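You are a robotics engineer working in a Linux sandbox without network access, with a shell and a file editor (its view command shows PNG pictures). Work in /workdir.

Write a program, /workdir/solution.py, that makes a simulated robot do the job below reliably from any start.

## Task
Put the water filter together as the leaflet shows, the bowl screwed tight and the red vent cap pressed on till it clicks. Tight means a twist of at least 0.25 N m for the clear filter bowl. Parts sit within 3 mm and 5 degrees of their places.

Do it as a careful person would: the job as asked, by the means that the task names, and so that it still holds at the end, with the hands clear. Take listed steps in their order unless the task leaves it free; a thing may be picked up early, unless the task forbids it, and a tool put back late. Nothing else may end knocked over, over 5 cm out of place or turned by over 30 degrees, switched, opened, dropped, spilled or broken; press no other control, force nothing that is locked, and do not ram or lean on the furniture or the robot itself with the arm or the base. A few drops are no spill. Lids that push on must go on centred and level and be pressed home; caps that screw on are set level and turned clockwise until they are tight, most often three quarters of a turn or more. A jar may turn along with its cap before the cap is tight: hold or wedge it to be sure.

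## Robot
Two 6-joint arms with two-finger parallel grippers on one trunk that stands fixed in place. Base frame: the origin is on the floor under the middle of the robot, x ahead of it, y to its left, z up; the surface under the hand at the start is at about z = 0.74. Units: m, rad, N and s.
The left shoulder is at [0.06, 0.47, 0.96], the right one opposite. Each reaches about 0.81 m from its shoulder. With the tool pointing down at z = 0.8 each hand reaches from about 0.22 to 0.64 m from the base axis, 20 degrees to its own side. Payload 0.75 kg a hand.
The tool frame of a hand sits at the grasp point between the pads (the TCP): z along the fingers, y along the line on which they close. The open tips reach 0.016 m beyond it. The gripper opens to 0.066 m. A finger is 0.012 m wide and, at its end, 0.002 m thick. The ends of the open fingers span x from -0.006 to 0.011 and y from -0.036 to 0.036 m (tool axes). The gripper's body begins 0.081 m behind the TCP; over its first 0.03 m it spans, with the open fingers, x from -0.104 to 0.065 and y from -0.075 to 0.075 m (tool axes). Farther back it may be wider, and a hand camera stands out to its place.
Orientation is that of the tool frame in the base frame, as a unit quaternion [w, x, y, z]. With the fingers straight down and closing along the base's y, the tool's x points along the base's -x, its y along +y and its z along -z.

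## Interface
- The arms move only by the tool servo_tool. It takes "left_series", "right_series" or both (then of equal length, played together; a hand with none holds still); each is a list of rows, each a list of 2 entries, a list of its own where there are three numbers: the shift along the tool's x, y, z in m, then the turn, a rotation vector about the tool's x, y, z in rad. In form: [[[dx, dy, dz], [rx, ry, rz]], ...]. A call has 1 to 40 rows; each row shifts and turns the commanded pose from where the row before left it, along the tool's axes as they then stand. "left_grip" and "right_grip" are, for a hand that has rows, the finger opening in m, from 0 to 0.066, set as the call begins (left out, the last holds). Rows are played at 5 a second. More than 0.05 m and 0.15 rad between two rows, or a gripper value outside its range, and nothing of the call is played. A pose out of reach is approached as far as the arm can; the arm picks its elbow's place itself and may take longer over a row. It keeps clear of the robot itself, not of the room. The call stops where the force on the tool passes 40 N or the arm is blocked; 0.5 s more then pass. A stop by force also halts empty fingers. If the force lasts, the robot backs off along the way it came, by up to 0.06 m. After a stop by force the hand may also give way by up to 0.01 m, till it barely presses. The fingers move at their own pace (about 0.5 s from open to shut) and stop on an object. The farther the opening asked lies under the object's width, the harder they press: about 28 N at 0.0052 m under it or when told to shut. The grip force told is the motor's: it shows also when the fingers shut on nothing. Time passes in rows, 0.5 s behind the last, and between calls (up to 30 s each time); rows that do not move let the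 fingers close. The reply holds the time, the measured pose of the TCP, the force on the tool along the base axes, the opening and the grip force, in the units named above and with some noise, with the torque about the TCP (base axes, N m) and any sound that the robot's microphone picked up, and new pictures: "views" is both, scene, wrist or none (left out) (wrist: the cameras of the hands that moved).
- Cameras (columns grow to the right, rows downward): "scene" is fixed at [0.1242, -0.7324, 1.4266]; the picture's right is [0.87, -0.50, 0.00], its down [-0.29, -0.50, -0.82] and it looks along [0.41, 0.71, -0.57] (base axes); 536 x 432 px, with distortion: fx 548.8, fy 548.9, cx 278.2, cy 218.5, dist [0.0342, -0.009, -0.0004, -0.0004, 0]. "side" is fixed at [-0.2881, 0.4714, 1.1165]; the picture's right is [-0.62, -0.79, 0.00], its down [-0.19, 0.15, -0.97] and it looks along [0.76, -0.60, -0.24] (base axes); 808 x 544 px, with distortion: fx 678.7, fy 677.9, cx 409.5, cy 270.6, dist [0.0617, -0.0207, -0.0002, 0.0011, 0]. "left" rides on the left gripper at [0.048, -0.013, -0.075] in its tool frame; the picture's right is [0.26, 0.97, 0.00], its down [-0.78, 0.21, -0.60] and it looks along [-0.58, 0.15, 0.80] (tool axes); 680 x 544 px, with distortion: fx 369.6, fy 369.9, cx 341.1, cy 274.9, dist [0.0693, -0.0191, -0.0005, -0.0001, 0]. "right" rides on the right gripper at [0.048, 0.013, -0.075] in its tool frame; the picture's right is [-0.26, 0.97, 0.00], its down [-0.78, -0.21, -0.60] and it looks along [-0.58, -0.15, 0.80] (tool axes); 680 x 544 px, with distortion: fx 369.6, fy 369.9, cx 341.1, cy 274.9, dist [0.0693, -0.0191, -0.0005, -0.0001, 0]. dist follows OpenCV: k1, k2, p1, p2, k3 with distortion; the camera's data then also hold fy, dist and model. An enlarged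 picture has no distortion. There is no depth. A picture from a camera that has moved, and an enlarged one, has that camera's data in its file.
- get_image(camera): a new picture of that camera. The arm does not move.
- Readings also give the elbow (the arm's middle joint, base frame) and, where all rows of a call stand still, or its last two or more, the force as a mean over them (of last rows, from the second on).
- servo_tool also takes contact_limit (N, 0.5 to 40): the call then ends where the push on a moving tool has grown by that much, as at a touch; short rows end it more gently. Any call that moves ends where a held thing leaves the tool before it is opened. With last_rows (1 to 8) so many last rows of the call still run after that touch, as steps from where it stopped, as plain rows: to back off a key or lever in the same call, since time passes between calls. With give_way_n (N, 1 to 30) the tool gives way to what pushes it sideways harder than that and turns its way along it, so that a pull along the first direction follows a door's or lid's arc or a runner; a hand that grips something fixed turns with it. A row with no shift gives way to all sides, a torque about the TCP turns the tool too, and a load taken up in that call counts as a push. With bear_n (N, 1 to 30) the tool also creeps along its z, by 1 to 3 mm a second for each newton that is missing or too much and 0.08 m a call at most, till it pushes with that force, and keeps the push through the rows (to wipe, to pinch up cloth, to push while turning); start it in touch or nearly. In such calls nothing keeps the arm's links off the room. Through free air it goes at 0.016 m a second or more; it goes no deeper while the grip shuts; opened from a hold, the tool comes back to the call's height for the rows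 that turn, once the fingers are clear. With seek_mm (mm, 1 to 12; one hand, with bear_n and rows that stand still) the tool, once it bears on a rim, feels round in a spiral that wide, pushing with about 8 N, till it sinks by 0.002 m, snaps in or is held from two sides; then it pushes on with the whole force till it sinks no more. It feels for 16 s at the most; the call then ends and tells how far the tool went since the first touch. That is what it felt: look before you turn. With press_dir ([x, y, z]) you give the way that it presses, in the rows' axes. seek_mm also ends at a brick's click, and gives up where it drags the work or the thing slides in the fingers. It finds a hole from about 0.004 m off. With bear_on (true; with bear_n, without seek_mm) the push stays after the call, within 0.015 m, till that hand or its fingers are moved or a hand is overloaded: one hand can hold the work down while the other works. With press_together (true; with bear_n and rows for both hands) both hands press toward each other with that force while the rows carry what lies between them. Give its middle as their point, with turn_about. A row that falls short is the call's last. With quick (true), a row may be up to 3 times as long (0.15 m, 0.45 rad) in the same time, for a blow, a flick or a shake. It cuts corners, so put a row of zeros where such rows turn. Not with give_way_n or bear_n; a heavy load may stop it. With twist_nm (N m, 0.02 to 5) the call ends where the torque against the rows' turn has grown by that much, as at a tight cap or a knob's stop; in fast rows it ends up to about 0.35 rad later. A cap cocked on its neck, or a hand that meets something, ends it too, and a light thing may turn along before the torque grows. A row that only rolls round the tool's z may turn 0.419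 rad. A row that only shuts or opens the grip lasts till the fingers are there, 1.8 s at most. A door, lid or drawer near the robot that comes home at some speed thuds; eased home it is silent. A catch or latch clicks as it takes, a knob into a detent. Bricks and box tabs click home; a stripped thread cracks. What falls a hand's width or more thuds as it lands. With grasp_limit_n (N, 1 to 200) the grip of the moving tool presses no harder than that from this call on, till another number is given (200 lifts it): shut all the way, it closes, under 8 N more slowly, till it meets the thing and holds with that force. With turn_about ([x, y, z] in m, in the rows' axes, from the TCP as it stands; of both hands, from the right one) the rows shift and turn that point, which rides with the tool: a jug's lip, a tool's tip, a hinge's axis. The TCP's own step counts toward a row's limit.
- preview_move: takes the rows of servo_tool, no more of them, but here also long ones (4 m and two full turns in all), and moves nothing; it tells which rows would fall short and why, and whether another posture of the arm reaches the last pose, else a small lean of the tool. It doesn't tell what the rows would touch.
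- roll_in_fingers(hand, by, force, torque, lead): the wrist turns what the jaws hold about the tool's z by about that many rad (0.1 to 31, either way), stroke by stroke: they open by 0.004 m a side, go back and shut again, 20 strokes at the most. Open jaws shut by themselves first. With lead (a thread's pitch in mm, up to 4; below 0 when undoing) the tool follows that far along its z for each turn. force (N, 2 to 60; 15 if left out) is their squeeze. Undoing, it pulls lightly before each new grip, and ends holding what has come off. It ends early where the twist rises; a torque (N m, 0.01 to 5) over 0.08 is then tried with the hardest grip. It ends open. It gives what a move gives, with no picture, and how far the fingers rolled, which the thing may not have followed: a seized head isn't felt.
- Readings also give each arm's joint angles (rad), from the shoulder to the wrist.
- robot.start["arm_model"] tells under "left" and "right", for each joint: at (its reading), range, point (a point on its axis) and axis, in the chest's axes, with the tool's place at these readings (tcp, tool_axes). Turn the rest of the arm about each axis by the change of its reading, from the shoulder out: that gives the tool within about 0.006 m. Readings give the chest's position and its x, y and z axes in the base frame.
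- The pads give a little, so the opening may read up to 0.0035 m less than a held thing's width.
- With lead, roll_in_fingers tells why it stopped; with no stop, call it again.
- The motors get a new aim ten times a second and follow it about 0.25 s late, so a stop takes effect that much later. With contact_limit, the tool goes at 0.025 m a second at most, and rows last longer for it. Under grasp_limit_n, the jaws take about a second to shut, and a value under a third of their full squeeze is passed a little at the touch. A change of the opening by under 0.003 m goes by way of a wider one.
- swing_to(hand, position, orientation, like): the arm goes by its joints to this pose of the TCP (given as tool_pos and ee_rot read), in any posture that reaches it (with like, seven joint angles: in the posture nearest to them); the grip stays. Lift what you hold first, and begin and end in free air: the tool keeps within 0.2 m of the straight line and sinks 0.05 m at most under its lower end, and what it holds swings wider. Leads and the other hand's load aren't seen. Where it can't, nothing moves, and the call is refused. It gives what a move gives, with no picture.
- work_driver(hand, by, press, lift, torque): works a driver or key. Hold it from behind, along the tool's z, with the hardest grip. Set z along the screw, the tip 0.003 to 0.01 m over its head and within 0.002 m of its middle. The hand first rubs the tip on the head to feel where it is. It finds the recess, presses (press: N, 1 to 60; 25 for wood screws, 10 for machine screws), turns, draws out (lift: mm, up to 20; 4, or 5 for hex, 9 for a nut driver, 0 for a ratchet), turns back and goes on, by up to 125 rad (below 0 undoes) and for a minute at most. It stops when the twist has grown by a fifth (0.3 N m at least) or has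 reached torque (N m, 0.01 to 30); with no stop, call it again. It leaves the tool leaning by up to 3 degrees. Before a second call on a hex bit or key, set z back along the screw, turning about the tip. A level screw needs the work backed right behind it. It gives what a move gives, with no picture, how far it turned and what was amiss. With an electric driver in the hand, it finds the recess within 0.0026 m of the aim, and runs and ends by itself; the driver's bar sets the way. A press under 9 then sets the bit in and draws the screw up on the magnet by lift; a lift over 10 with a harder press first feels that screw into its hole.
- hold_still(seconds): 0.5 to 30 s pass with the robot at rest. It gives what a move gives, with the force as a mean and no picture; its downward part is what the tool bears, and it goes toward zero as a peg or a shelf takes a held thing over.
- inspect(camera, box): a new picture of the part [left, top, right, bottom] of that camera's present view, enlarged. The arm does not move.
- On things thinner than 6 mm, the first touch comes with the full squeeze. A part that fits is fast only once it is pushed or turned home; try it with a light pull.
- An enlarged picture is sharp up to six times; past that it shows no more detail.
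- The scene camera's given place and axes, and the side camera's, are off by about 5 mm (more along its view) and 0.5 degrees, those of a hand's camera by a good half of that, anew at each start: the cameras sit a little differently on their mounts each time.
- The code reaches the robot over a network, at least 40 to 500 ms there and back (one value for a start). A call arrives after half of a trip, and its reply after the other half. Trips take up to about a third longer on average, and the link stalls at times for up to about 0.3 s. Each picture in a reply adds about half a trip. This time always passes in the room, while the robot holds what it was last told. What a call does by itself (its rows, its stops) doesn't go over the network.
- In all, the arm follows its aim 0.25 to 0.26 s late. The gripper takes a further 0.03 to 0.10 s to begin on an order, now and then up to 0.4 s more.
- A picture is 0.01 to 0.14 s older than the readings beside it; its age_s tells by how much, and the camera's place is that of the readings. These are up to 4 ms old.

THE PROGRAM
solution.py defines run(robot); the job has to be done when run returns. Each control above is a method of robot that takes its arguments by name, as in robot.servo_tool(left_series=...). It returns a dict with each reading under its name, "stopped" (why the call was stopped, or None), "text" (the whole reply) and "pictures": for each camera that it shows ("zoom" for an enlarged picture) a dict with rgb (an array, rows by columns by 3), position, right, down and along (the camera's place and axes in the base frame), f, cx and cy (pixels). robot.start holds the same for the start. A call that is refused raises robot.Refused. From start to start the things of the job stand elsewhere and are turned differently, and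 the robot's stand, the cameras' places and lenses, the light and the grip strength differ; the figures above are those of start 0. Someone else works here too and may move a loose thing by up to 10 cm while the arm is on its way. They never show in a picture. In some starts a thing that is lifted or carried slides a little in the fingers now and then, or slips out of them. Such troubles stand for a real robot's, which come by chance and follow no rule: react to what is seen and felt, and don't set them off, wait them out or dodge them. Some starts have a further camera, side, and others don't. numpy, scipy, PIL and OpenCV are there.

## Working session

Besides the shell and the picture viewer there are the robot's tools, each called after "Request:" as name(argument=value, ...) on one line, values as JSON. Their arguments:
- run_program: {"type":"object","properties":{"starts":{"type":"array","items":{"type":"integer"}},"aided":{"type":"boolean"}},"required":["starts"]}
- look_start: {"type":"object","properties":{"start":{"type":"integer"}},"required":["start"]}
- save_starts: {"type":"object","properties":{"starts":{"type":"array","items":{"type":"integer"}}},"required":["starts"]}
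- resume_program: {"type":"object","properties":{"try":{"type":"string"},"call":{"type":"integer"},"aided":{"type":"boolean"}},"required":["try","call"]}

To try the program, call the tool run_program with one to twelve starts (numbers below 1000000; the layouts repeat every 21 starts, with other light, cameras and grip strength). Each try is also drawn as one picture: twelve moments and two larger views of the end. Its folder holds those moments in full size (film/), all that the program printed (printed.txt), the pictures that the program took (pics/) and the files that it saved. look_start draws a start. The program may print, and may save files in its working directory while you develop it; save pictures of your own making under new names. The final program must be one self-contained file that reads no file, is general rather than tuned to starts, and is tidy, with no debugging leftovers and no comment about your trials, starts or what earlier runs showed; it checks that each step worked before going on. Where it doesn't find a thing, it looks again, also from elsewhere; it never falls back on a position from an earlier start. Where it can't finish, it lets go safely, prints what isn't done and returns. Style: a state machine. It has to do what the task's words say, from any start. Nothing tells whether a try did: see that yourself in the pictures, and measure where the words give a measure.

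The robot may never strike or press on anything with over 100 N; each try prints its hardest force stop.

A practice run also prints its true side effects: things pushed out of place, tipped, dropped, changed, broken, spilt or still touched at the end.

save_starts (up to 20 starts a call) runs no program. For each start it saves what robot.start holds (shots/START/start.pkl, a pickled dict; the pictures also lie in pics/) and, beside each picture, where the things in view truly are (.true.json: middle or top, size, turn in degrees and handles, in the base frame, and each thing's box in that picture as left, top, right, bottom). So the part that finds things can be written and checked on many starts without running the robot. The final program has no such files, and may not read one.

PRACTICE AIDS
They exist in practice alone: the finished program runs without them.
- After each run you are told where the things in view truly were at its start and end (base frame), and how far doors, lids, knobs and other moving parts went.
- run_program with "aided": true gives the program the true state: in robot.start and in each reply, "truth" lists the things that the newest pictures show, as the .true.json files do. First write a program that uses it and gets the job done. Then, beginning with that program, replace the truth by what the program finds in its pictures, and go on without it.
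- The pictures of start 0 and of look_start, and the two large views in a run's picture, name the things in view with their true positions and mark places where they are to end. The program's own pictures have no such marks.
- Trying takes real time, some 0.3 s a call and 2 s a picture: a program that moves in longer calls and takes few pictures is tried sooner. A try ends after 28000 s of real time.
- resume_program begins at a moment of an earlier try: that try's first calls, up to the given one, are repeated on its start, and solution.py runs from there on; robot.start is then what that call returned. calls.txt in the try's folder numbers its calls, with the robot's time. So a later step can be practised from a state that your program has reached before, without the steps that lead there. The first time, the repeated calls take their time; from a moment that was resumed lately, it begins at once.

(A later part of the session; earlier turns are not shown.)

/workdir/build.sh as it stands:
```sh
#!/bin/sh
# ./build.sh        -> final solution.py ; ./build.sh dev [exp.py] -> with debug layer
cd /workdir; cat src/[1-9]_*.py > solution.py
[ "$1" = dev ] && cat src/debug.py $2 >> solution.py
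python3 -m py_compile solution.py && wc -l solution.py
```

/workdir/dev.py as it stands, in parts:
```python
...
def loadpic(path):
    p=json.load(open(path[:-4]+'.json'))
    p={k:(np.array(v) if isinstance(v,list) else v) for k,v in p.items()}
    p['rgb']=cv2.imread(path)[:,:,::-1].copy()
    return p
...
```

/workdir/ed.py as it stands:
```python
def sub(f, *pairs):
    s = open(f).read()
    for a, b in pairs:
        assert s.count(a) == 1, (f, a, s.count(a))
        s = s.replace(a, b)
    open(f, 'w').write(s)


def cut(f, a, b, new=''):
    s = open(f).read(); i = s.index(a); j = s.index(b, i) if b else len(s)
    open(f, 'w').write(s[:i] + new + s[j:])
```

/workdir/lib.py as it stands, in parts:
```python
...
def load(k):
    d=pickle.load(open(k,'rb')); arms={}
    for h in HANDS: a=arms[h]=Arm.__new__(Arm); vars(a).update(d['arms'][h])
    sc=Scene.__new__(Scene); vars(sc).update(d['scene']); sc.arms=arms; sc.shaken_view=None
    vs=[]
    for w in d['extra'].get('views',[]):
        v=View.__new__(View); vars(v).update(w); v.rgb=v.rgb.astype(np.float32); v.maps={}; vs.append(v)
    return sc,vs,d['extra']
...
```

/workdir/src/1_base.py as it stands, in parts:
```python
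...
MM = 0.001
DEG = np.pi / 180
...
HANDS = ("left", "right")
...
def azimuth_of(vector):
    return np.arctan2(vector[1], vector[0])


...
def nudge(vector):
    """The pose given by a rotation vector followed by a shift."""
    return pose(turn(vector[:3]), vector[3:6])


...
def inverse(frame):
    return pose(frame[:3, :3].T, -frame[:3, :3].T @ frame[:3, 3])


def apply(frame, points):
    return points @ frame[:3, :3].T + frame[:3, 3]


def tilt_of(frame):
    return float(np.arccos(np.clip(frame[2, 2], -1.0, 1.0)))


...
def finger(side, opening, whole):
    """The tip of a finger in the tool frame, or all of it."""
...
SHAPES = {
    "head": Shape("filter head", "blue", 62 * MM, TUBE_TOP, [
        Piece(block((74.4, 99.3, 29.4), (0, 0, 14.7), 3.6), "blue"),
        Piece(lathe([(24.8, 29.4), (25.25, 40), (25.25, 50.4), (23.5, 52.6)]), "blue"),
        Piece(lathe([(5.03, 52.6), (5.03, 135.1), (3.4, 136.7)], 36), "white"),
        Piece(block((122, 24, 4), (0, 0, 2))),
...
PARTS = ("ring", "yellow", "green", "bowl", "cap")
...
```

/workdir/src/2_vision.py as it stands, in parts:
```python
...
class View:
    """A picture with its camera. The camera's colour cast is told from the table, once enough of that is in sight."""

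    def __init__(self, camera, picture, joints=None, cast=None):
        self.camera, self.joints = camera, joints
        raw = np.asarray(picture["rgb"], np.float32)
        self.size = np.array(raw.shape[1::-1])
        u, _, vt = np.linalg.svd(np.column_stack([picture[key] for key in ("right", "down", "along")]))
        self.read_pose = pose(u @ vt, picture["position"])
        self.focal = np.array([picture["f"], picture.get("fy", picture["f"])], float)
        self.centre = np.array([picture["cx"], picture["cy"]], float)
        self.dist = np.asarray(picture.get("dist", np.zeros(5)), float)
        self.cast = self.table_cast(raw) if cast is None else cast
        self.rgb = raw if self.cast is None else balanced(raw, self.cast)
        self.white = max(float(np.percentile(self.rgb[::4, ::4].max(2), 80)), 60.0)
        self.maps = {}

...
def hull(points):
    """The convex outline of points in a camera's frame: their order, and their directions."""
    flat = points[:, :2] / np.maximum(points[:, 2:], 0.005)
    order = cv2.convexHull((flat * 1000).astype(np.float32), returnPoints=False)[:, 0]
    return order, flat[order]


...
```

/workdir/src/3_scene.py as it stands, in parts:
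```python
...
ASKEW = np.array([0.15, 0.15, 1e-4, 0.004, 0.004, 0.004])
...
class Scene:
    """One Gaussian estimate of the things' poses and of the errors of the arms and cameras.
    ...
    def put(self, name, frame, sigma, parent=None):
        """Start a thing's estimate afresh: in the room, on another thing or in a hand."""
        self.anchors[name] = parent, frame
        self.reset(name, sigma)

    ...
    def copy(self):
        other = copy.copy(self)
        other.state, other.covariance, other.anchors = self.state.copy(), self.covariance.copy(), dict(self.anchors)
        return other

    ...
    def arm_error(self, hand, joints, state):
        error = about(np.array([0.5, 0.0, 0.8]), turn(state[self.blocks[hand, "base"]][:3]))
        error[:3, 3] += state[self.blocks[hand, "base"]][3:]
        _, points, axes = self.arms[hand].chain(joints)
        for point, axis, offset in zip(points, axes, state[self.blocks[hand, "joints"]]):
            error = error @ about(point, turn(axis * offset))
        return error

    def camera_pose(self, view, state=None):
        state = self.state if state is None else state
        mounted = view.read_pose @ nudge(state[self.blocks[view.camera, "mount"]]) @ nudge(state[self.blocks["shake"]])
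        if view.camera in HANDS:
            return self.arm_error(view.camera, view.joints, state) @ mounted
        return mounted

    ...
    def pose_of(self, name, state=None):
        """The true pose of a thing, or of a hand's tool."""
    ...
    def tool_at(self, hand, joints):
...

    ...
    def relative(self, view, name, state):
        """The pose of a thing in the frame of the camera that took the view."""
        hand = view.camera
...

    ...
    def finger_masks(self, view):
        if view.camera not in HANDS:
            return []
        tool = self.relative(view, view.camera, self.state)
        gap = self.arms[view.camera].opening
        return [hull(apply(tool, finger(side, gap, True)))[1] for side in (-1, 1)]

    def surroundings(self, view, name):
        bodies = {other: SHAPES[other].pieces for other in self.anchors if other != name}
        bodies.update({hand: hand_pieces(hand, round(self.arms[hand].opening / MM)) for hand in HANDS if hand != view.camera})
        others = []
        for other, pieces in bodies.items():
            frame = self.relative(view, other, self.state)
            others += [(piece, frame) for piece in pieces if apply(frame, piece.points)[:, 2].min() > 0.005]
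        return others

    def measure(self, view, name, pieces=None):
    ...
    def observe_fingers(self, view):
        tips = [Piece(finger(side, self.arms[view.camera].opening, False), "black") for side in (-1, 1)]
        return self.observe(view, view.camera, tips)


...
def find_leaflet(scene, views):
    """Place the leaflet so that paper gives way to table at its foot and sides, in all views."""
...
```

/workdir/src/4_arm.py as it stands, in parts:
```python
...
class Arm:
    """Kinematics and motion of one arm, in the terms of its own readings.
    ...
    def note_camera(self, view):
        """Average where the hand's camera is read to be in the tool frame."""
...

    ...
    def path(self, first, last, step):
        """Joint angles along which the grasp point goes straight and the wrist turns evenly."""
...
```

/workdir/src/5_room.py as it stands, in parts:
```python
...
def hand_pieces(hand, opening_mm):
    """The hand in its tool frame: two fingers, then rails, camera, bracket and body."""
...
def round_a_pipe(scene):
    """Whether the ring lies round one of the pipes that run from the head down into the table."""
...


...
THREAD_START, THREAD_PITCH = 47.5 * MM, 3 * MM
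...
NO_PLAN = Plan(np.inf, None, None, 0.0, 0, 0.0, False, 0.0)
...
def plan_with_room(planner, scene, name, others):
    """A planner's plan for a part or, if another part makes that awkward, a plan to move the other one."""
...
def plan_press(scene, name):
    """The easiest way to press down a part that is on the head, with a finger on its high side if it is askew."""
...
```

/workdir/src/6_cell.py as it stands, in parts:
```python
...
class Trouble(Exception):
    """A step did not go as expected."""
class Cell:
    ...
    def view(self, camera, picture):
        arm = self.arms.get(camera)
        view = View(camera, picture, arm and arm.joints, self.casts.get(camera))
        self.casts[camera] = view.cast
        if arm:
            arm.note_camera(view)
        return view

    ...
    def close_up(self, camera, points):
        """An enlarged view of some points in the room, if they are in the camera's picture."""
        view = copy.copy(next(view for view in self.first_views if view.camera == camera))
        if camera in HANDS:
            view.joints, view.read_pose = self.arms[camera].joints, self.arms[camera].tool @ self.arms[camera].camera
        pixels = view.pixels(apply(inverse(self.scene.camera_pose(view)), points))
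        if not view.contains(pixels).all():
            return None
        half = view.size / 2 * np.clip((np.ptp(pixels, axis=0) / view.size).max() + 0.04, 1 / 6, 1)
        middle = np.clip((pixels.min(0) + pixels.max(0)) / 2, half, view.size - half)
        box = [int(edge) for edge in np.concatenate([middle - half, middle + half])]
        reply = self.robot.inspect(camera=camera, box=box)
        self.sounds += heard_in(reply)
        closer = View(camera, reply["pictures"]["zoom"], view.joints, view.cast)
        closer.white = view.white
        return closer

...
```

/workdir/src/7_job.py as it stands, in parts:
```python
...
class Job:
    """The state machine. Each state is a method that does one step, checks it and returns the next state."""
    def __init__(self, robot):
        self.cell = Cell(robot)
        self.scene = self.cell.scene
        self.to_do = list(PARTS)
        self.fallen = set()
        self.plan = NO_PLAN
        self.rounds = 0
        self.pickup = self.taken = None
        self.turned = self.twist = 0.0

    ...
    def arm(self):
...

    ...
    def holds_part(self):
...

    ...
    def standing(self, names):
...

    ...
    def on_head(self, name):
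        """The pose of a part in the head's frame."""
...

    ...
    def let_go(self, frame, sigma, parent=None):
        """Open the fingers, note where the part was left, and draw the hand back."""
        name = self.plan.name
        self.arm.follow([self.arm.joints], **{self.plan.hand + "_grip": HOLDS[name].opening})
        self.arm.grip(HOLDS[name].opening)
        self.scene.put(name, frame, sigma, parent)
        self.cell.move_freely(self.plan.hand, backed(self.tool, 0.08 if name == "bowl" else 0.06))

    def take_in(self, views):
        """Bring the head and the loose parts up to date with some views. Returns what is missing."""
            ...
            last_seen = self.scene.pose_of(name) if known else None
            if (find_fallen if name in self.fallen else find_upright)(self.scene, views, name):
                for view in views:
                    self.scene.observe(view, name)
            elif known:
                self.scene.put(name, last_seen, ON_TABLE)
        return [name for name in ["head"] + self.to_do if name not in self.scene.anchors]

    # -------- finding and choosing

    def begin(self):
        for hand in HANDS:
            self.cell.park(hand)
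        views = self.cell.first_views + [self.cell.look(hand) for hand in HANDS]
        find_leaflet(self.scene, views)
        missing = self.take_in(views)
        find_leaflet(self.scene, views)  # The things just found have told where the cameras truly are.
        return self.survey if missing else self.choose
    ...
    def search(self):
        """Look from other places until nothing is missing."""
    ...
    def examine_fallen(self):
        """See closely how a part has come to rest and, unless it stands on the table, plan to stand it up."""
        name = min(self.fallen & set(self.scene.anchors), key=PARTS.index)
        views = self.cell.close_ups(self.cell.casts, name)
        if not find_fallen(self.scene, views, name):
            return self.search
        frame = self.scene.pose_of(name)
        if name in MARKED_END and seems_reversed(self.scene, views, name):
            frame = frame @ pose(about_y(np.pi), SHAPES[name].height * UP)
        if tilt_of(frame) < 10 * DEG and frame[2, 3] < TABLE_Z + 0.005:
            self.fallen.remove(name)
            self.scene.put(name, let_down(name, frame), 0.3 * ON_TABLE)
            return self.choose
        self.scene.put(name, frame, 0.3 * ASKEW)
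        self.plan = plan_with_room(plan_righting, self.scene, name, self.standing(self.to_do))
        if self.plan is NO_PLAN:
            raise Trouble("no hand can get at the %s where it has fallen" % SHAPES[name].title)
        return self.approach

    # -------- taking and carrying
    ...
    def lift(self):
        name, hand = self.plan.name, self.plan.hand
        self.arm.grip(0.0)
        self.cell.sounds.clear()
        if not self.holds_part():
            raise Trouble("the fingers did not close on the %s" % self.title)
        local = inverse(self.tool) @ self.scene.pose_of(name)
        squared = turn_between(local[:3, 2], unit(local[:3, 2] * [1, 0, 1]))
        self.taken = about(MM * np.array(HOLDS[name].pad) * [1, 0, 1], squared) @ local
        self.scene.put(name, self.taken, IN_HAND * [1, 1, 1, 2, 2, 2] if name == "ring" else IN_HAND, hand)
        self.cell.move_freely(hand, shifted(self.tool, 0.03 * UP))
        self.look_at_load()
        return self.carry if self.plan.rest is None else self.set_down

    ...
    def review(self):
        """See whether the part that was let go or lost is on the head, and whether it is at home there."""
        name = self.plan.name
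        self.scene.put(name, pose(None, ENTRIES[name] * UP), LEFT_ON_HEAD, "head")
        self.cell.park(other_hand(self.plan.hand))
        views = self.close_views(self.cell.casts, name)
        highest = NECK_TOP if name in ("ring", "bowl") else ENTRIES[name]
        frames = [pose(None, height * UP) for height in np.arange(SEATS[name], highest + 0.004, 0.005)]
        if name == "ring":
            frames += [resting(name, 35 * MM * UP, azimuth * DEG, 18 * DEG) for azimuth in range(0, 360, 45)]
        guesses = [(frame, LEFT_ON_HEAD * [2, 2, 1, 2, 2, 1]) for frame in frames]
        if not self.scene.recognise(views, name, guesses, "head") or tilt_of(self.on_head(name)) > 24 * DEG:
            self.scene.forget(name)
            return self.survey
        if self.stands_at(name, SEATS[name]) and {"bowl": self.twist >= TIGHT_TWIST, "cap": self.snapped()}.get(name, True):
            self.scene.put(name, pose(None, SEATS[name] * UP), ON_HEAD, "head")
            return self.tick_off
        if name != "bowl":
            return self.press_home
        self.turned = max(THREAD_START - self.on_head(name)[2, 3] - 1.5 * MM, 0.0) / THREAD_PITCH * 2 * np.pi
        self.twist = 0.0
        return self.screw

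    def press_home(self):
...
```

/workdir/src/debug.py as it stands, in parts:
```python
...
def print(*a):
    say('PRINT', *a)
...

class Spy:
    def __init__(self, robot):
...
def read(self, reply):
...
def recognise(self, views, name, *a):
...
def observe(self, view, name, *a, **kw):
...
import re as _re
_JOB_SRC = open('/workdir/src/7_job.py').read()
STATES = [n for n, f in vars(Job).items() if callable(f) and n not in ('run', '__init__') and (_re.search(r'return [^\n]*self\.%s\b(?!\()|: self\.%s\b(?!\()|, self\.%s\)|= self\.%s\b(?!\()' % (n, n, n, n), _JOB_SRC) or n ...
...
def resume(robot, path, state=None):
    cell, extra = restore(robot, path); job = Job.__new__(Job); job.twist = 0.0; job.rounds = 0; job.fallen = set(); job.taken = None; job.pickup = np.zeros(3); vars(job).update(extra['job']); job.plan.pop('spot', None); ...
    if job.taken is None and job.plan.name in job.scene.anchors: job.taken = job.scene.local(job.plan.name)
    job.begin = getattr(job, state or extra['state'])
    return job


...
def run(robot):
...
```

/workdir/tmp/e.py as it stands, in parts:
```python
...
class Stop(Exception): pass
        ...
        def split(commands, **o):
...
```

```bash
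cd /workdir && cat > t27.py <<'E'
import glob,re
for f in sorted(glob.glob('runs/0[2-5]*/log.txt')):
    L=open(f).read().split('\n')
    for i,l in enumerate(L):
        if 'STATE fit_ring' in l:
            j=next((k for k in range(i+1,len(L)) if 'STATE' in L[k]),None)
            if j is None or 'check' not in L[j]: continue
            b=[x for x in L[i:j] if '>> ring' in x]; a=next((x for x in L[j:] if '>> ring' in x),'')
            pl=[x for x in L[:i] if 'STATE approach ring' in x]
            print(f[5:-8].ljust(15),len(b)-1,re.search(r'tilt \S+ foot-head \[.*?\]',b[-1]).group(0),b[-1].split('|')[-1][-34:] if '|' in b[-1] else '','->',a.split('|')[-1][-28:] if '|' in a else '', pl[-1].split('ring')[1][:45] if pl else '')
E
python3 t27.py
```

```text
024_start3      2 tilt 3.7 foot-head [-0.9  0.  50.3] [520. -51. 794.] tilt 3 yaw -179.0 -> -50. 774.] tilt 0 yaw -179.0  right cost 0.6 lean 45 side -1 az 25 27 spot
024_start5      3 tilt 0.4 foot-head [-0.3  0.3 49.2]  [520. -50. 793.] tilt 0 yaw -52.0 ->  -50. 774.] tilt 0 yaw -50.0  left cost 0.7 lean 45 side 1 az -34 -40 spot
024_start6      1 tilt 0.9 foot-head [ 1.2 -0.  50.7]  571. -100.  795.] tilt 1 yaw -6.0 ->  -100.  774.] tilt 0 yaw 2.0  right cost 0.9 lean 45 side 1 az 66 50 spot 
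028_start10     2 tilt 0.2 foot-head [ 0.5  0.4 50.7] [521.   0. 795.] tilt 0 yaw -145.0 ->   0. 774.] tilt 0 yaw -145.0  right cost 0.8 lean 40 side 1 az 46 45 spot 
028_start11     1 tilt 0.8 foot-head [-0.2 -0.9 50.8]  [520.  49. 795.] tilt 1 yaw -67.0 ->   50. 774.] tilt 0 yaw -67.0  left cost 0.6 lean 45 side -1 az -37 -57 spo
028_start3      2 tilt 0.2 foot-head [-0.4 -0.5 50.6] [520. -50. 795.] tilt 0 yaw -174.0 -> -50. 774.] tilt 0 yaw -174.0  right cost 0.6 lean 45 side -1 az 25 27 spot
028_start7      2 tilt 0.4 foot-head [-0.   0.5 51. ] [520. -49. 795.] tilt 1 yaw -169.0 -> -50. 774.] tilt 0 yaw -169.0  left cost 4.1 lean 50 side 1 az -35 -93 spot
028_start8      2 tilt 0.3 foot-head [-0.2  0.4 50.8]  [520.   1. 795.] tilt 0 yaw 147.0 ->    0. 774.] tilt 0 yaw 147.0  left cost 0.5 lean 45 side 1 az -36 -30 spot
028_start9      1 tilt 3.3 foot-head [ 0.4  0.9 48. ]  [570.  51. 792.] tilt 3 yaw 114.0 ->   51. 793.] tilt 3 yaw 118.0  left cost 0.5 lean 45 side -1 az -26 -54 spo
038_start10     1 tilt 0.3 foot-head [ 0.1  0.3 50.8] [520.   1. 795.] tilt 0 yaw -139.0 ->   0. 774.] tilt 0 yaw -138.0  right cost 0.5 lean 45 side 1 az 51 60 spot 
038_start12     1 tilt 0.3 foot-head [ 0.8 -0.  51.9] ) [521.  50. 796.] tilt 1 yaw 21.0 -> .  50. 774.] tilt 0 yaw 21.0  left cost 0.6 lean 45 side -1 az -54 -57 spo
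038_start13     4 tilt 0.5 foot-head [-0.6  0.5 51.3]  [519. 151. 796.] tilt 1 yaw 138.0 ->  150. 774.] tilt 0 yaw 136.0  left cost 0.8 lean 45 side 1 az -32 -12 spot
038_start14     1 tilt 0.4 foot-head [ 0.3 -0.2 51.8] ) [520. -50. 796.] tilt 0 yaw 35.0 -> . -50. 774.] tilt 0 yaw 38.0  left cost 0.8 lean 45 side -1 az -32 -56 spo
038_start5      1 tilt 1.6 foot-head [-0.4  0.4 45.9]  [520. -50. 790.] tilt 1 yaw -53.0 ->  -50. 774.] tilt 0 yaw -51.0  left cost 0.7 lean 45 side 1 az -34 -40 spot
038_start6      1 tilt 0.2 foot-head [ 0.7  0.4 51.7]  [571. -99. 796.] tilt 0 yaw -12.0 -> 100.  786.] tilt 8 yaw -13.0  right cost 0.9 lean 45 side -1 az 40 20 spot
045_start1003   2 tilt 0.2 foot-head [-0.4 -0.1 51.4]  [519.  50. 796.] tilt 0 yaw -79.0 ->   50. 774.] tilt 0 yaw -79.0  left cost 1.0 lean 45 side -1 az -19 -79 spo
045_start1004   1 tilt 0.2 foot-head [-0.2 -0.6 50.5]  [520. -50. 795.] tilt 0 yaw 100.0 ->  -49. 774.] tilt 0 yaw 102.0  right cost 0.7 lean 45 side 1 az 20 57 spot 
045_start1005   1 tilt 0.6 foot-head [-0.3  0.2 51.5]  474. -261.  796.] tilt 1 yaw 22.0 -> -261.  774.] tilt 0 yaw 23.0  right cost 1.1 lean 45 side -1 az 33 11 spot
045_start1006   1 tilt 0.2 foot-head [ 0.3 -1.  50.9] ) [520.  49. 795.] tilt 0 yaw -2.0 -> 9.  51. 774.] tilt 0 yaw 0.0  right cost 0.7 lean 45 side 1 az 77 56 spot 
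045_start1007   2 tilt 0.4 foot-head [ 0.2  0.  52.5]  [520.  50. 797.] tilt 1 yaw 165.0 ->   50. 774.] tilt 0 yaw 165.0  left cost 0.6 lean 45 side -1 az -32 -57 spo
045_start1009   3 tilt 0.4 foot-head [-0.9 -0.5 50.7]  [519. -51. 795.] tilt 0 yaw 114.0 ->  -50. 774.] tilt 0 yaw 113.0  left cost 0.8 lean 45 side 1 az -77 -41 spot
046_start2019   3 tilt 0.3 foot-head [-0.3  0.4 51.4] [520. -50. 796.] tilt 0 yaw -176.0 -> -50. 774.] tilt 0 yaw -176.0  right cost 0.6 lean 45 side -1 az 26 27 spot
046_start2020   3 tilt 0.2 foot-head [ 0.2 -0.5 52.1]  [570.   0. 797.] tilt 0 yaw 122.0 ->    0. 774.] tilt 0 yaw 122.0  right cost 0.7 lean 45 side -1 az 18 35 spot
046_start2023   1 tilt 0.2 foot-head [-0.7 -0.9 52.6] [520. -50. 797.] tilt 1 yaw -150.0 -> -50. 774.] tilt 0 yaw -150.0  left cost 4.8 lean 50 side 1 az -39 -93 spot
046_start2024   1 tilt 0.4 foot-head [ 0.8  0.1 52.1]  [521.   0. 796.] tilt 0 yaw 138.0 ->    0. 774.] tilt 0 yaw 135.0  left cost 0.5 lean 45 side 1 az -30 -30 spot
046_start2025   2 tilt 0.5 foot-head [ 0.3 -0.7 50.7]  [570.  50. 795.] tilt 1 yaw 149.0 ->   51. 774.] tilt 0 yaw 147.0  left cost 0.5 lean 45 side 1 az -25 -24 spot
046_start2026   1 tilt 0.5 foot-head [-0.1 -0.1 50.2] [520.   0. 795.] tilt 0 yaw -145.0 ->   0. 774.] tilt 0 yaw -145.0  right cost 0.8 lean 40 side 1 az 46 45 spot 
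046_start2027   3 tilt 0.2 foot-head [-0.3 -0.3 49.1]  [520.  50. 793.] tilt 0 yaw -69.0 ->   50. 774.] tilt 0 yaw -69.0  left cost 0.6 lean 45 side -1 az -37 -57 spo
046_start2030   1 tilt 0.5 foot-head [ 0.2 -0.  50.6] ) [520. -50. 795.] tilt 0 yaw 98.0 -> . -50. 774.] tilt 0 yaw 98.0  left cost 0.6 lean 45 side -1 az -89 -48 spo
046_start2031   3 tilt 0.5 foot-head [-0.2 -1.  52.4] [520. -50. 797.] tilt 1 yaw -149.0 -> -50. 774.] tilt 0 yaw -151.0  right cost 1.8 lean 45 side 1 az 83 -2 spot 
051_start2020   1 tilt 0.8 foot-head [-0.1  1.1 51.6]  [570.   1. 796.] tilt 1 yaw 122.0 ->   1. 789.] tilt 14 yaw 123.0  right cost 0.7 lean 45 side -1 az 18 35 spot
051_start2020   1 tilt 0.4 foot-head [-0.6 -0.4 50. ]  [570.   0. 794.] tilt 1 yaw 126.0 ->    0. 774.] tilt 0 yaw 125.0  left cost 1.8 lean 45 side 1 az -41 -43 spot
051_start2021   2 tilt 0.3 foot-head [-0.1  0.5 51.5]  [520. -49. 796.] tilt 0 yaw -43.0 ->  -50. 774.] tilt 0 yaw -43.0  left cost 0.7 lean 45 side -1 az -64 -55 spo
051_start2030   1 tilt 2.2 foot-head [-0.1 -0.4 49.6] ) [520. -50. 794.] tilt 2 yaw 97.0 -> . -50. 774.] tilt 0 yaw 97.0  left cost 0.6 lean 45 side -1 az -89 -48 spo
051_start3004   3 tilt 0.8 foot-head [ 0.8 -0.4 50.8] ) [521. -50. 795.] tilt 1 yaw 82.0 -> . -50. 774.] tilt 0 yaw 87.0  left cost 0.6 lean 45 side 1 az -41 -41 spot
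051_start3006   1 tilt 0.8 foot-head [-0.3  0.6 50.6] [520. -49. 795.] tilt 1 yaw -175.0 -> -51. 774.] tilt 0 yaw -176.0  right cost 0.6 lean 45 side -1 az 25 27 spot
```

```bash
cd /workdir
cat > tmp/p.py <<'E'
import sys; sys.path.insert(0,'/workdir')
from ed import *
sub('src/7_job.py',
('''        self.scene.put(name, frame, 0.3 * ASKEW)
        self.plan = plan_with_room(plan_righting, self.scene, name, self.standing(self.to_do))
        if self.plan is NO_PLAN:
            raise Trouble("no hand can get at the %s where it has fallen" % SHAPES[name].title)
        return self.approach
''','''        self.plan_rescue(name, frame)
        return self.approach
'''),
('''    # -------- finding and choosing
''','''    def plan_rescue(self, name, frame):
        """Plan to take up a part that has come to rest in a wrong pose, and to stand it on the table."""
        self.scene.put(name, frame, 0.3 * ASKEW)
        self.plan = plan_with_room(plan_righting, self.scene, name, self.standing(self.to_do))
        if self.plan is NO_PLAN:
            raise Trouble("no hand can get at the %s where it has come to rest" % SHAPES[name].title)

    # -------- finding and choosing
'''),
('''        if not self.scene.recognise(views, name, guesses, "head") or tilt_of(self.on_head(name)) > 24 * DEG:
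''','''        if not self.scene.recognise(views, name, guesses, "head"):
'''),
('''        if name != "bowl":
            return self.press_home
        self.turned = max(THREAD_START - self.on_head(name)[2, 3] - 1.5 * MM, 0.0) / THREAD_PITCH * 2 * np.pi
        self.twist = 0.0
        return self.screw
''','''        if tilt_of(self.on_head(name)) > 10 * DEG or self.presses >= 2:
            self.plan_rescue(name, self.scene.pose_of(name))
            return self.approach
        if name != "bowl":
            return self.press_home
        self.turned = max(THREAD_START - self.on_head(name)[2, 3] - 1.5 * MM, 0.0) / THREAD_PITCH * 2 * np.pi
        self.twist = 0.0
        return self.screw
'''),
('''        name = self.plan.name
        plan = plan_press(self.scene, name)
''','''        name = self.plan.name
        self.presses += 1
        plan = plan_press(self.scene, name)
'''),
('''        self.rounds = 0
''','''        self.rounds = self.presses = 0
'''),
('''        self.cell.sounds.clear()
        if not self.holds_part():''','''        self.cell.sounds.clear()
        self.presses = 0
        if not self.holds_part():'''),
)
sub('src/debug.py',('job.rounds = 0;','job.rounds = job.presses = 0;'))
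sub('src/2_vision.py',
('''    def __init__(self, camera, picture, joints=None, cast=None):
        self.camera, self.joints = camera, joints
''','''    def __init__(self, camera, picture, arms, cast=None):
        self.camera = camera
        self.joints = {hand: arm.joints for hand, arm in arms.items()}
        self.openings = {hand: arm.opening for hand, arm in arms.items()}
'''))
sub('src/3_scene.py',
('self.arm_error(view.camera, view.joints, state)','self.arm_error(view.camera, view.joints[view.camera], state)'),
('''        gap = self.arms[view.camera].opening
        return [hull(apply(tool, finger(side, gap, True)))[1] for side in (-1, 1)]
''','''        return [hull(apply(tool, finger(side, view.openings[view.camera], True)))[1] for side in (-1, 1)]
'''),
('''        bodies = {other: SHAPES[other].pieces for other in self.anchors if other != name}
        bodies.update({hand: hand_pieces(hand, round(self.arms[hand].opening / MM)) for hand in HANDS if hand != view.camera})
        others = []
        for other, pieces in bodies.items():
            frame = self.relative(view, other, self.state)
            others += [(piece, frame) for piece in pieces if apply(frame, piece.points)[:, 2].min() > 0.005]
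        return others
''','''        """The pieces of the other things and of the hands, each with its pose in the camera's frame."""
        bodies = [(SHAPES[other].pieces, self.relative(view, other, self.state)) for other in self.anchors if other != name]
        for hand in set(HANDS) - {view.camera}:
            frame = inverse(self.camera_pose(view)) @ self.tool_at(hand, view.joints[hand])
            bodies.append((hand_pieces(hand, round(view.openings[hand] / MM)), frame))
        return [(piece, frame) for pieces, frame in bodies for piece in pieces if apply(frame, piece.points)[:, 2].min() > 0.005]
'''),
('finger(side, self.arms[view.camera].opening, False)','finger(side, view.openings[view.camera], False)'))
sub('src/6_cell.py',
('''        arm = self.arms.get(camera)
        view = View(camera, picture, arm and arm.joints, self.casts.get(camera))
        self.casts[camera] = view.cast
        if arm:
            arm.note_camera(view)
''','''        view = View(camera, picture, self.arms, self.casts.get(camera))
        self.casts[camera] = view.cast
        if camera in HANDS:
            self.arms[camera].note_camera(view)
'''),
('''            view.joints, view.read_pose = self.arms[camera].joints, self.arms[camera].tool @ self.arms[camera].camera
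''','''            arm = self.arms[camera]
            view.joints, view.read_pose = {camera: arm.joints}, arm.tool @ arm.camera
'''),
('View(camera, reply["pictures"]["zoom"], view.joints, view.cast)','View(camera, reply["pictures"]["zoom"], self.arms, view.cast)'))
E
python3 tmp/p.py
cat > t26.py <<'E'
# replay the first look (start views + two parked views) of earlier runs; print head yaw and errors
from dev import *
import sys,time,os,re
exec(''.join(open(f).read() for f in sorted(glob.glob(os.environ.get('SRC','src')+'/[1-7]_*.py'))))
def arms_of(d):
    arms={}
    for h in HANDS: a=arms[h]=Arm.__new__(Arm); vars(a).update(d['arms'][h])
    return arms
for R in sys.argv[1:]:
    ks=sorted(glob.glob(R+'/keep_*.pkl'))
    if len(ks)<2 or 'begin' not in ks[0] or 'choose' not in ks[1] and 'survey' not in ks[1]: continue
    t0=time.time(); d0,d1=(pickle.load(open(k,'rb')) for k in ks[:2]); arms=arms_of(d0); sc=Scene(arms); views=[]; casts={}
    for f in sorted(glob.glob(R+'/pics/000_*.png')):
        c=f.split('_')[-1][:-4]; v=View(c,loadpic(f),arms); views.append(v)
        if c in HANDS: sc.observe_fingers(v)
    for h in HANDS: vars(arms[h]).update(d1['arms'][h])
    for h in HANDS: views.append(View(h,loadpic(sorted(glob.glob(R+'/pics/*_%s.png'%h))[1]),arms))
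    job=Job.__new__(Job); job.scene=sc; job.to_do=list(PARTS); job.fallen=set()
    find_leaflet(sc,views); miss=job.take_in(views)
    old=d1['scene']['anchors'].get('head'); out=''
    if old: fr=old[1]@nudge(d1['scene']['state'][d1['scene']['blocks']['head']]); out='was %.1f'%(azimuth_of(fr[:3,0])/DEG)
    if 'head' in sc.anchors:
        H=sc.pose_of('head'); out+=' H %.3f %.3f yaw %.1f sd %.1f'%(H[0,3],H[1,3],azimuth_of(H[:3,0])/DEG,np.sqrt(sc.covariance[sc.blocks['head'][2]][sc.blocks['head'][2]])/DEG)+' sup '+' '.join('%.2f'%sc.copy().observe(v,'head') for v in views)
        if 'ring' in sc.anchors: out+=' chained' * int(round_a_pipe(sc))
    print(R[5:].ljust(15),int(R.split('start')[1])%21,out,miss,'%.0fs'%(time.time()-t0),flush=True)
E
ls -d runs/0{38,40,45,46,49,50,51}_* > tmp/list; wc -l tmp/list
OMP_NUM_THREADS=1 xargs -a tmp/list -n 4 -P 2 python3 t26.py
```

```text
40 tmp/list
049_start1003   16 was 0.3 H 0.519 0.056 yaw 0.3 sd 0.6 sup 0.00 0.80 0.92 0.79 0.92 0.00 [] 15s
050_start1003   16 was 0.3 H 0.518 0.056 yaw 0.3 sd 0.6 sup 0.00 0.80 0.93 0.79 0.91 0.00 [] 17s
050_start1011   3 was 0.1 H 0.517 -0.049 yaw 0.4 sd 0.6 sup 0.00 0.83 0.89 0.93 0.00 1.00 [] 16s
049_start1004   17 was -0.4 H 0.522 -0.048 yaw -0.4 sd 0.7 sup 0.86 0.00 0.86 0.91 0.00 0.86 [] 20s
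050_start1012   4 was -0.3 H 0.570 -0.002 yaw -0.3 sd 0.5 sup 0.85 0.95 1.00 0.90 0.89 0.00 [] 24s
049_start1006   19 was -0.1 H 0.520 0.050 yaw -0.2 sd 0.4 sup 0.90 0.71 0.89 0.94 0.92 0.00 [] 24s
050_start1013   5 was 0.1 H 0.521 -0.049 yaw -0.1 sd 0.5 sup 0.00 0.85 0.81 0.85 0.00 0.96 [] 20s
049_start1009   1 was -0.5 H 0.514 -0.051 yaw -0.4 sd 0.5 sup 0.00 0.94 0.83 0.95 0.00 0.94 [] 19s
050_start1015   7 was -0.1 H 0.524 -0.052 yaw -0.1 sd 0.4 sup 0.00 0.83 0.93 0.84 0.00 0.94 [] 18s
050_start1016   8 was -0.4 H 0.523 0.001 yaw -0.2 sd 0.7 sup 0.00 0.86 0.92 0.85 0.00 1.00 [] 18s
```

```bash
cd /workdir && python3 - <<'E'
from ed import *
sub('t26.py',("ks=sorted(glob.glob(R+'/keep_*.pkl'))","ks=sorted(k for k in glob.glob(R+'/keep_*.pkl') if re.search('begin|choose|survey',k))"))
E
ls -d runs/0{38,45,46,51}_* > tmp/list; wc -l tmp/list
OMP_NUM_THREADS=1 xargs -a tmp/list -n 4 -P 2 python3 t26.py
```

```text
28 tmp/list
038_start5      5 was 0.2 H 0.518 -0.047 yaw 0.2 sd 0.5 sup 0.00 0.96 0.88 0.90 0.00 0.97 [] 20s
038_start10     10 was -0.0 H 0.517 -0.004 yaw -0.0 sd 0.4 sup 0.00 0.92 0.94 0.76 0.98 0.00 [] 21s
038_start6      6 was -0.1 H 0.569 -0.100 yaw -0.1 sd 0.5 sup 0.00 0.96 0.91 0.77 0.00 0.87 [] 20s
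038_start12     12 was 0.4 H 0.521 0.049 yaw 0.2 sd 0.4 sup 0.93 0.00 0.91 0.93 0.91 0.00 [] 20s
045_start1003   16 was 0.3 H 0.519 0.056 yaw 0.4 sd 0.6 sup 0.00 0.80 0.90 0.79 0.94 0.00 [] 22s
038_start13     13 was -0.0 H 0.519 0.149 yaw 0.0 sd 0.4 sup 0.62 0.00 0.82 0.89 0.90 0.00 [] 21s
038_start14     14 was -0.0 H 0.518 -0.052 yaw -0.1 sd 0.4 sup 0.00 0.95 0.88 0.82 0.00 0.86 [] 20s
045_start1004   17 was -0.3 H 0.522 -0.048 yaw -0.4 sd 0.7 sup 0.86 0.00 0.85 0.91 0.00 0.85 [] 22s
045_start1005   18 was -44.8 H 0.474 -0.265 yaw -44.9 sd 0.4 sup 0.00 0.61 0.97 0.90 0.00 0.80 [] 19s
046_start2019   3 was -0.1 H 0.519 -0.047 yaw -0.1 sd 0.4 sup 0.00 0.96 0.91 0.94 0.00 0.96 [] 20s
045_start1006   19 was -0.2 H 0.520 0.050 yaw -0.3 sd 0.5 sup 0.90 0.74 0.89 0.94 0.94 0.00 [] 20s
046_start2020   4 was 0.0 H 0.570 0.000 yaw 0.1 sd 0.5 sup 0.00 0.00 0.95 0.86 0.86 0.91 [] 21s
045_start1007   20 was 0.0 H 0.521 0.048 yaw -0.0 sd 0.6 sup 0.00 0.00 0.86 0.87 0.91 0.00 [] 18s
046_start2021   5 was -0.1 H 0.522 -0.047 yaw -0.1 sd 0.4 sup 0.00 0.89 0.97 0.82 0.00 0.97 [] 20s
045_start1009   1 was -0.5 H 0.514 -0.051 yaw -0.4 sd 0.5 sup 0.00 0.94 0.83 0.95 0.00 0.94 [] 19s
046_start2023   7 was -0.0 H 0.522 -0.049 yaw -0.1 sd 0.4 sup 0.00 0.82 0.82 0.76 0.00 0.94 [] 22s
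046_start2024   8 was -0.3 H 0.519 0.006 yaw -0.3 sd 0.6 sup 0.00 0.00 0.81 0.84 0.00 1.00 [] 19s
046_start2030   14 was 0.1 H 0.520 -0.055 yaw 0.1 sd 0.4 sup 0.00 0.96 0.82 0.84 0.00 0.91 [] 21s
046_start2025   9 was 0.2 H 0.570 0.052 yaw 0.1 sd 0.6 sup 0.00 0.00 0.93 0.86 0.91 1.00 [] 21s
046_start2031   15 was 0.2 H 0.518 -0.051 yaw 0.1 sd 0.5 sup 0.88 0.70 0.93 0.63 0.00 0.85 [] 22s
046_start2026   10 was -0.7 H 0.522 0.001 yaw -0.7 sd 0.5 sup 0.00 0.92 0.78 0.92 0.88 0.00 [] 21s
051_start2020   4 was 0.2 H 0.571 0.000 yaw 0.3 sd 0.5 sup 0.00 0.00 0.95 0.84 0.90 0.93 [] 23s
046_start2027   11 was 0.2 H 0.519 0.054 yaw 0.2 sd 0.5 sup 0.74 0.00 0.89 0.91 0.94 0.00 [] 20s
051_start2021   5 was -0.1 H 0.522 -0.047 yaw -0.1 sd 0.4 sup 0.00 0.89 0.97 0.82 0.00 0.99 [] 22s
051_start2030   14 was 0.1 H 0.520 -0.055 yaw 0.1 sd 0.4 sup 0.00 0.96 0.82 0.84 0.00 0.92 [] 21s
051_start3004   1 was 0.1 H 0.518 -0.052 yaw 0.1 sd 0.5 sup 0.00 0.89 0.92 0.89 0.00 0.96 [] 18s
051_start3005   2 was -16.1 H 0.525 -0.048 yaw 0.4 sd 0.5 sup 0.00 0.87 0.90 0.85 0.00 1.00 chained [] 19s
051_start3006   3 was -0.3 H 0.517 -0.052 yaw -0.1 sd 0.5 sup 0.00 0.00 0.89 0.97 0.00 0.97 [] 18s
```

```bash
cd /workdir && ls runs/051_start2020/keep_04* runs/038_start6/keep_*review*; cat > e25.py <<'E'


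def experiment(robot):
    job = resume(robot, KEEP)
    job.to_do = list(PARTS)
    t = job.tick_off
    def stop():
        t(); print('ring done'); return None
    job.tick_off = stop
    job.run()
E
(echo "KEEP='/workdir/runs/051_start2020/keep_044_review.pkl'"; cat e25.py) > tmp/e.py; ./build.sh dev tmp/e.py
```

```text
runs/038_start6/keep_050_review.pkl
runs/038_start6/keep_069_review.pkl
runs/038_start6/keep_084_review.pkl
runs/051_start2020/keep_041_recover.pkl
runs/051_start2020/keep_044_review.pkl
runs/051_start2020/keep_048_press_home.pkl
2492 solution.py
```

Request:
resume_program(try="051_start2020", call=44, aided=true)

```text
start 2020: the program ran to its end; ended at 267 s after 73 calls; force stops 0; side effects: none; picture: runs/052_start2020/film.png
truly, at the start (base frame, m): black seal ring middle [0.496, -0.176, 0.744], turned 107.0 degrees; yellow softener cartridge middle [0.396, 0.061, 0.764], turned 160.0 degrees; green carbon cartridge middle [0.373, 0.256, 0.756], turned 98.0 degrees; clear filter bowl middle [0.48, -0.282, 0.799], turned -53.0 degrees; red vent cap middle [0.451, 0.329, 0.748], turned 8.0 degrees
truly, at the end (base frame, m): black seal ring middle [0.57, 0.0, 0.774], turned 130.0 degrees; yellow softener cartridge middle [0.396, 0.061, 0.764], turned 160.0 degrees; green carbon cartridge middle [0.373, 0.256, 0.756], turned 98.0 degrees; clear filter bowl middle [0.48, -0.282, 0.799], turned -53.0 degrees; red vent cap middle [0.451, 0.329, 0.748], turned 8.0 degrees; leaflet middle [0.811, 0.096, 0.873], turned -74.0 degrees
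[117] ring done
```

```bash
cd /workdir && ./build.sh dev
```

```text
2481 solution.py
```

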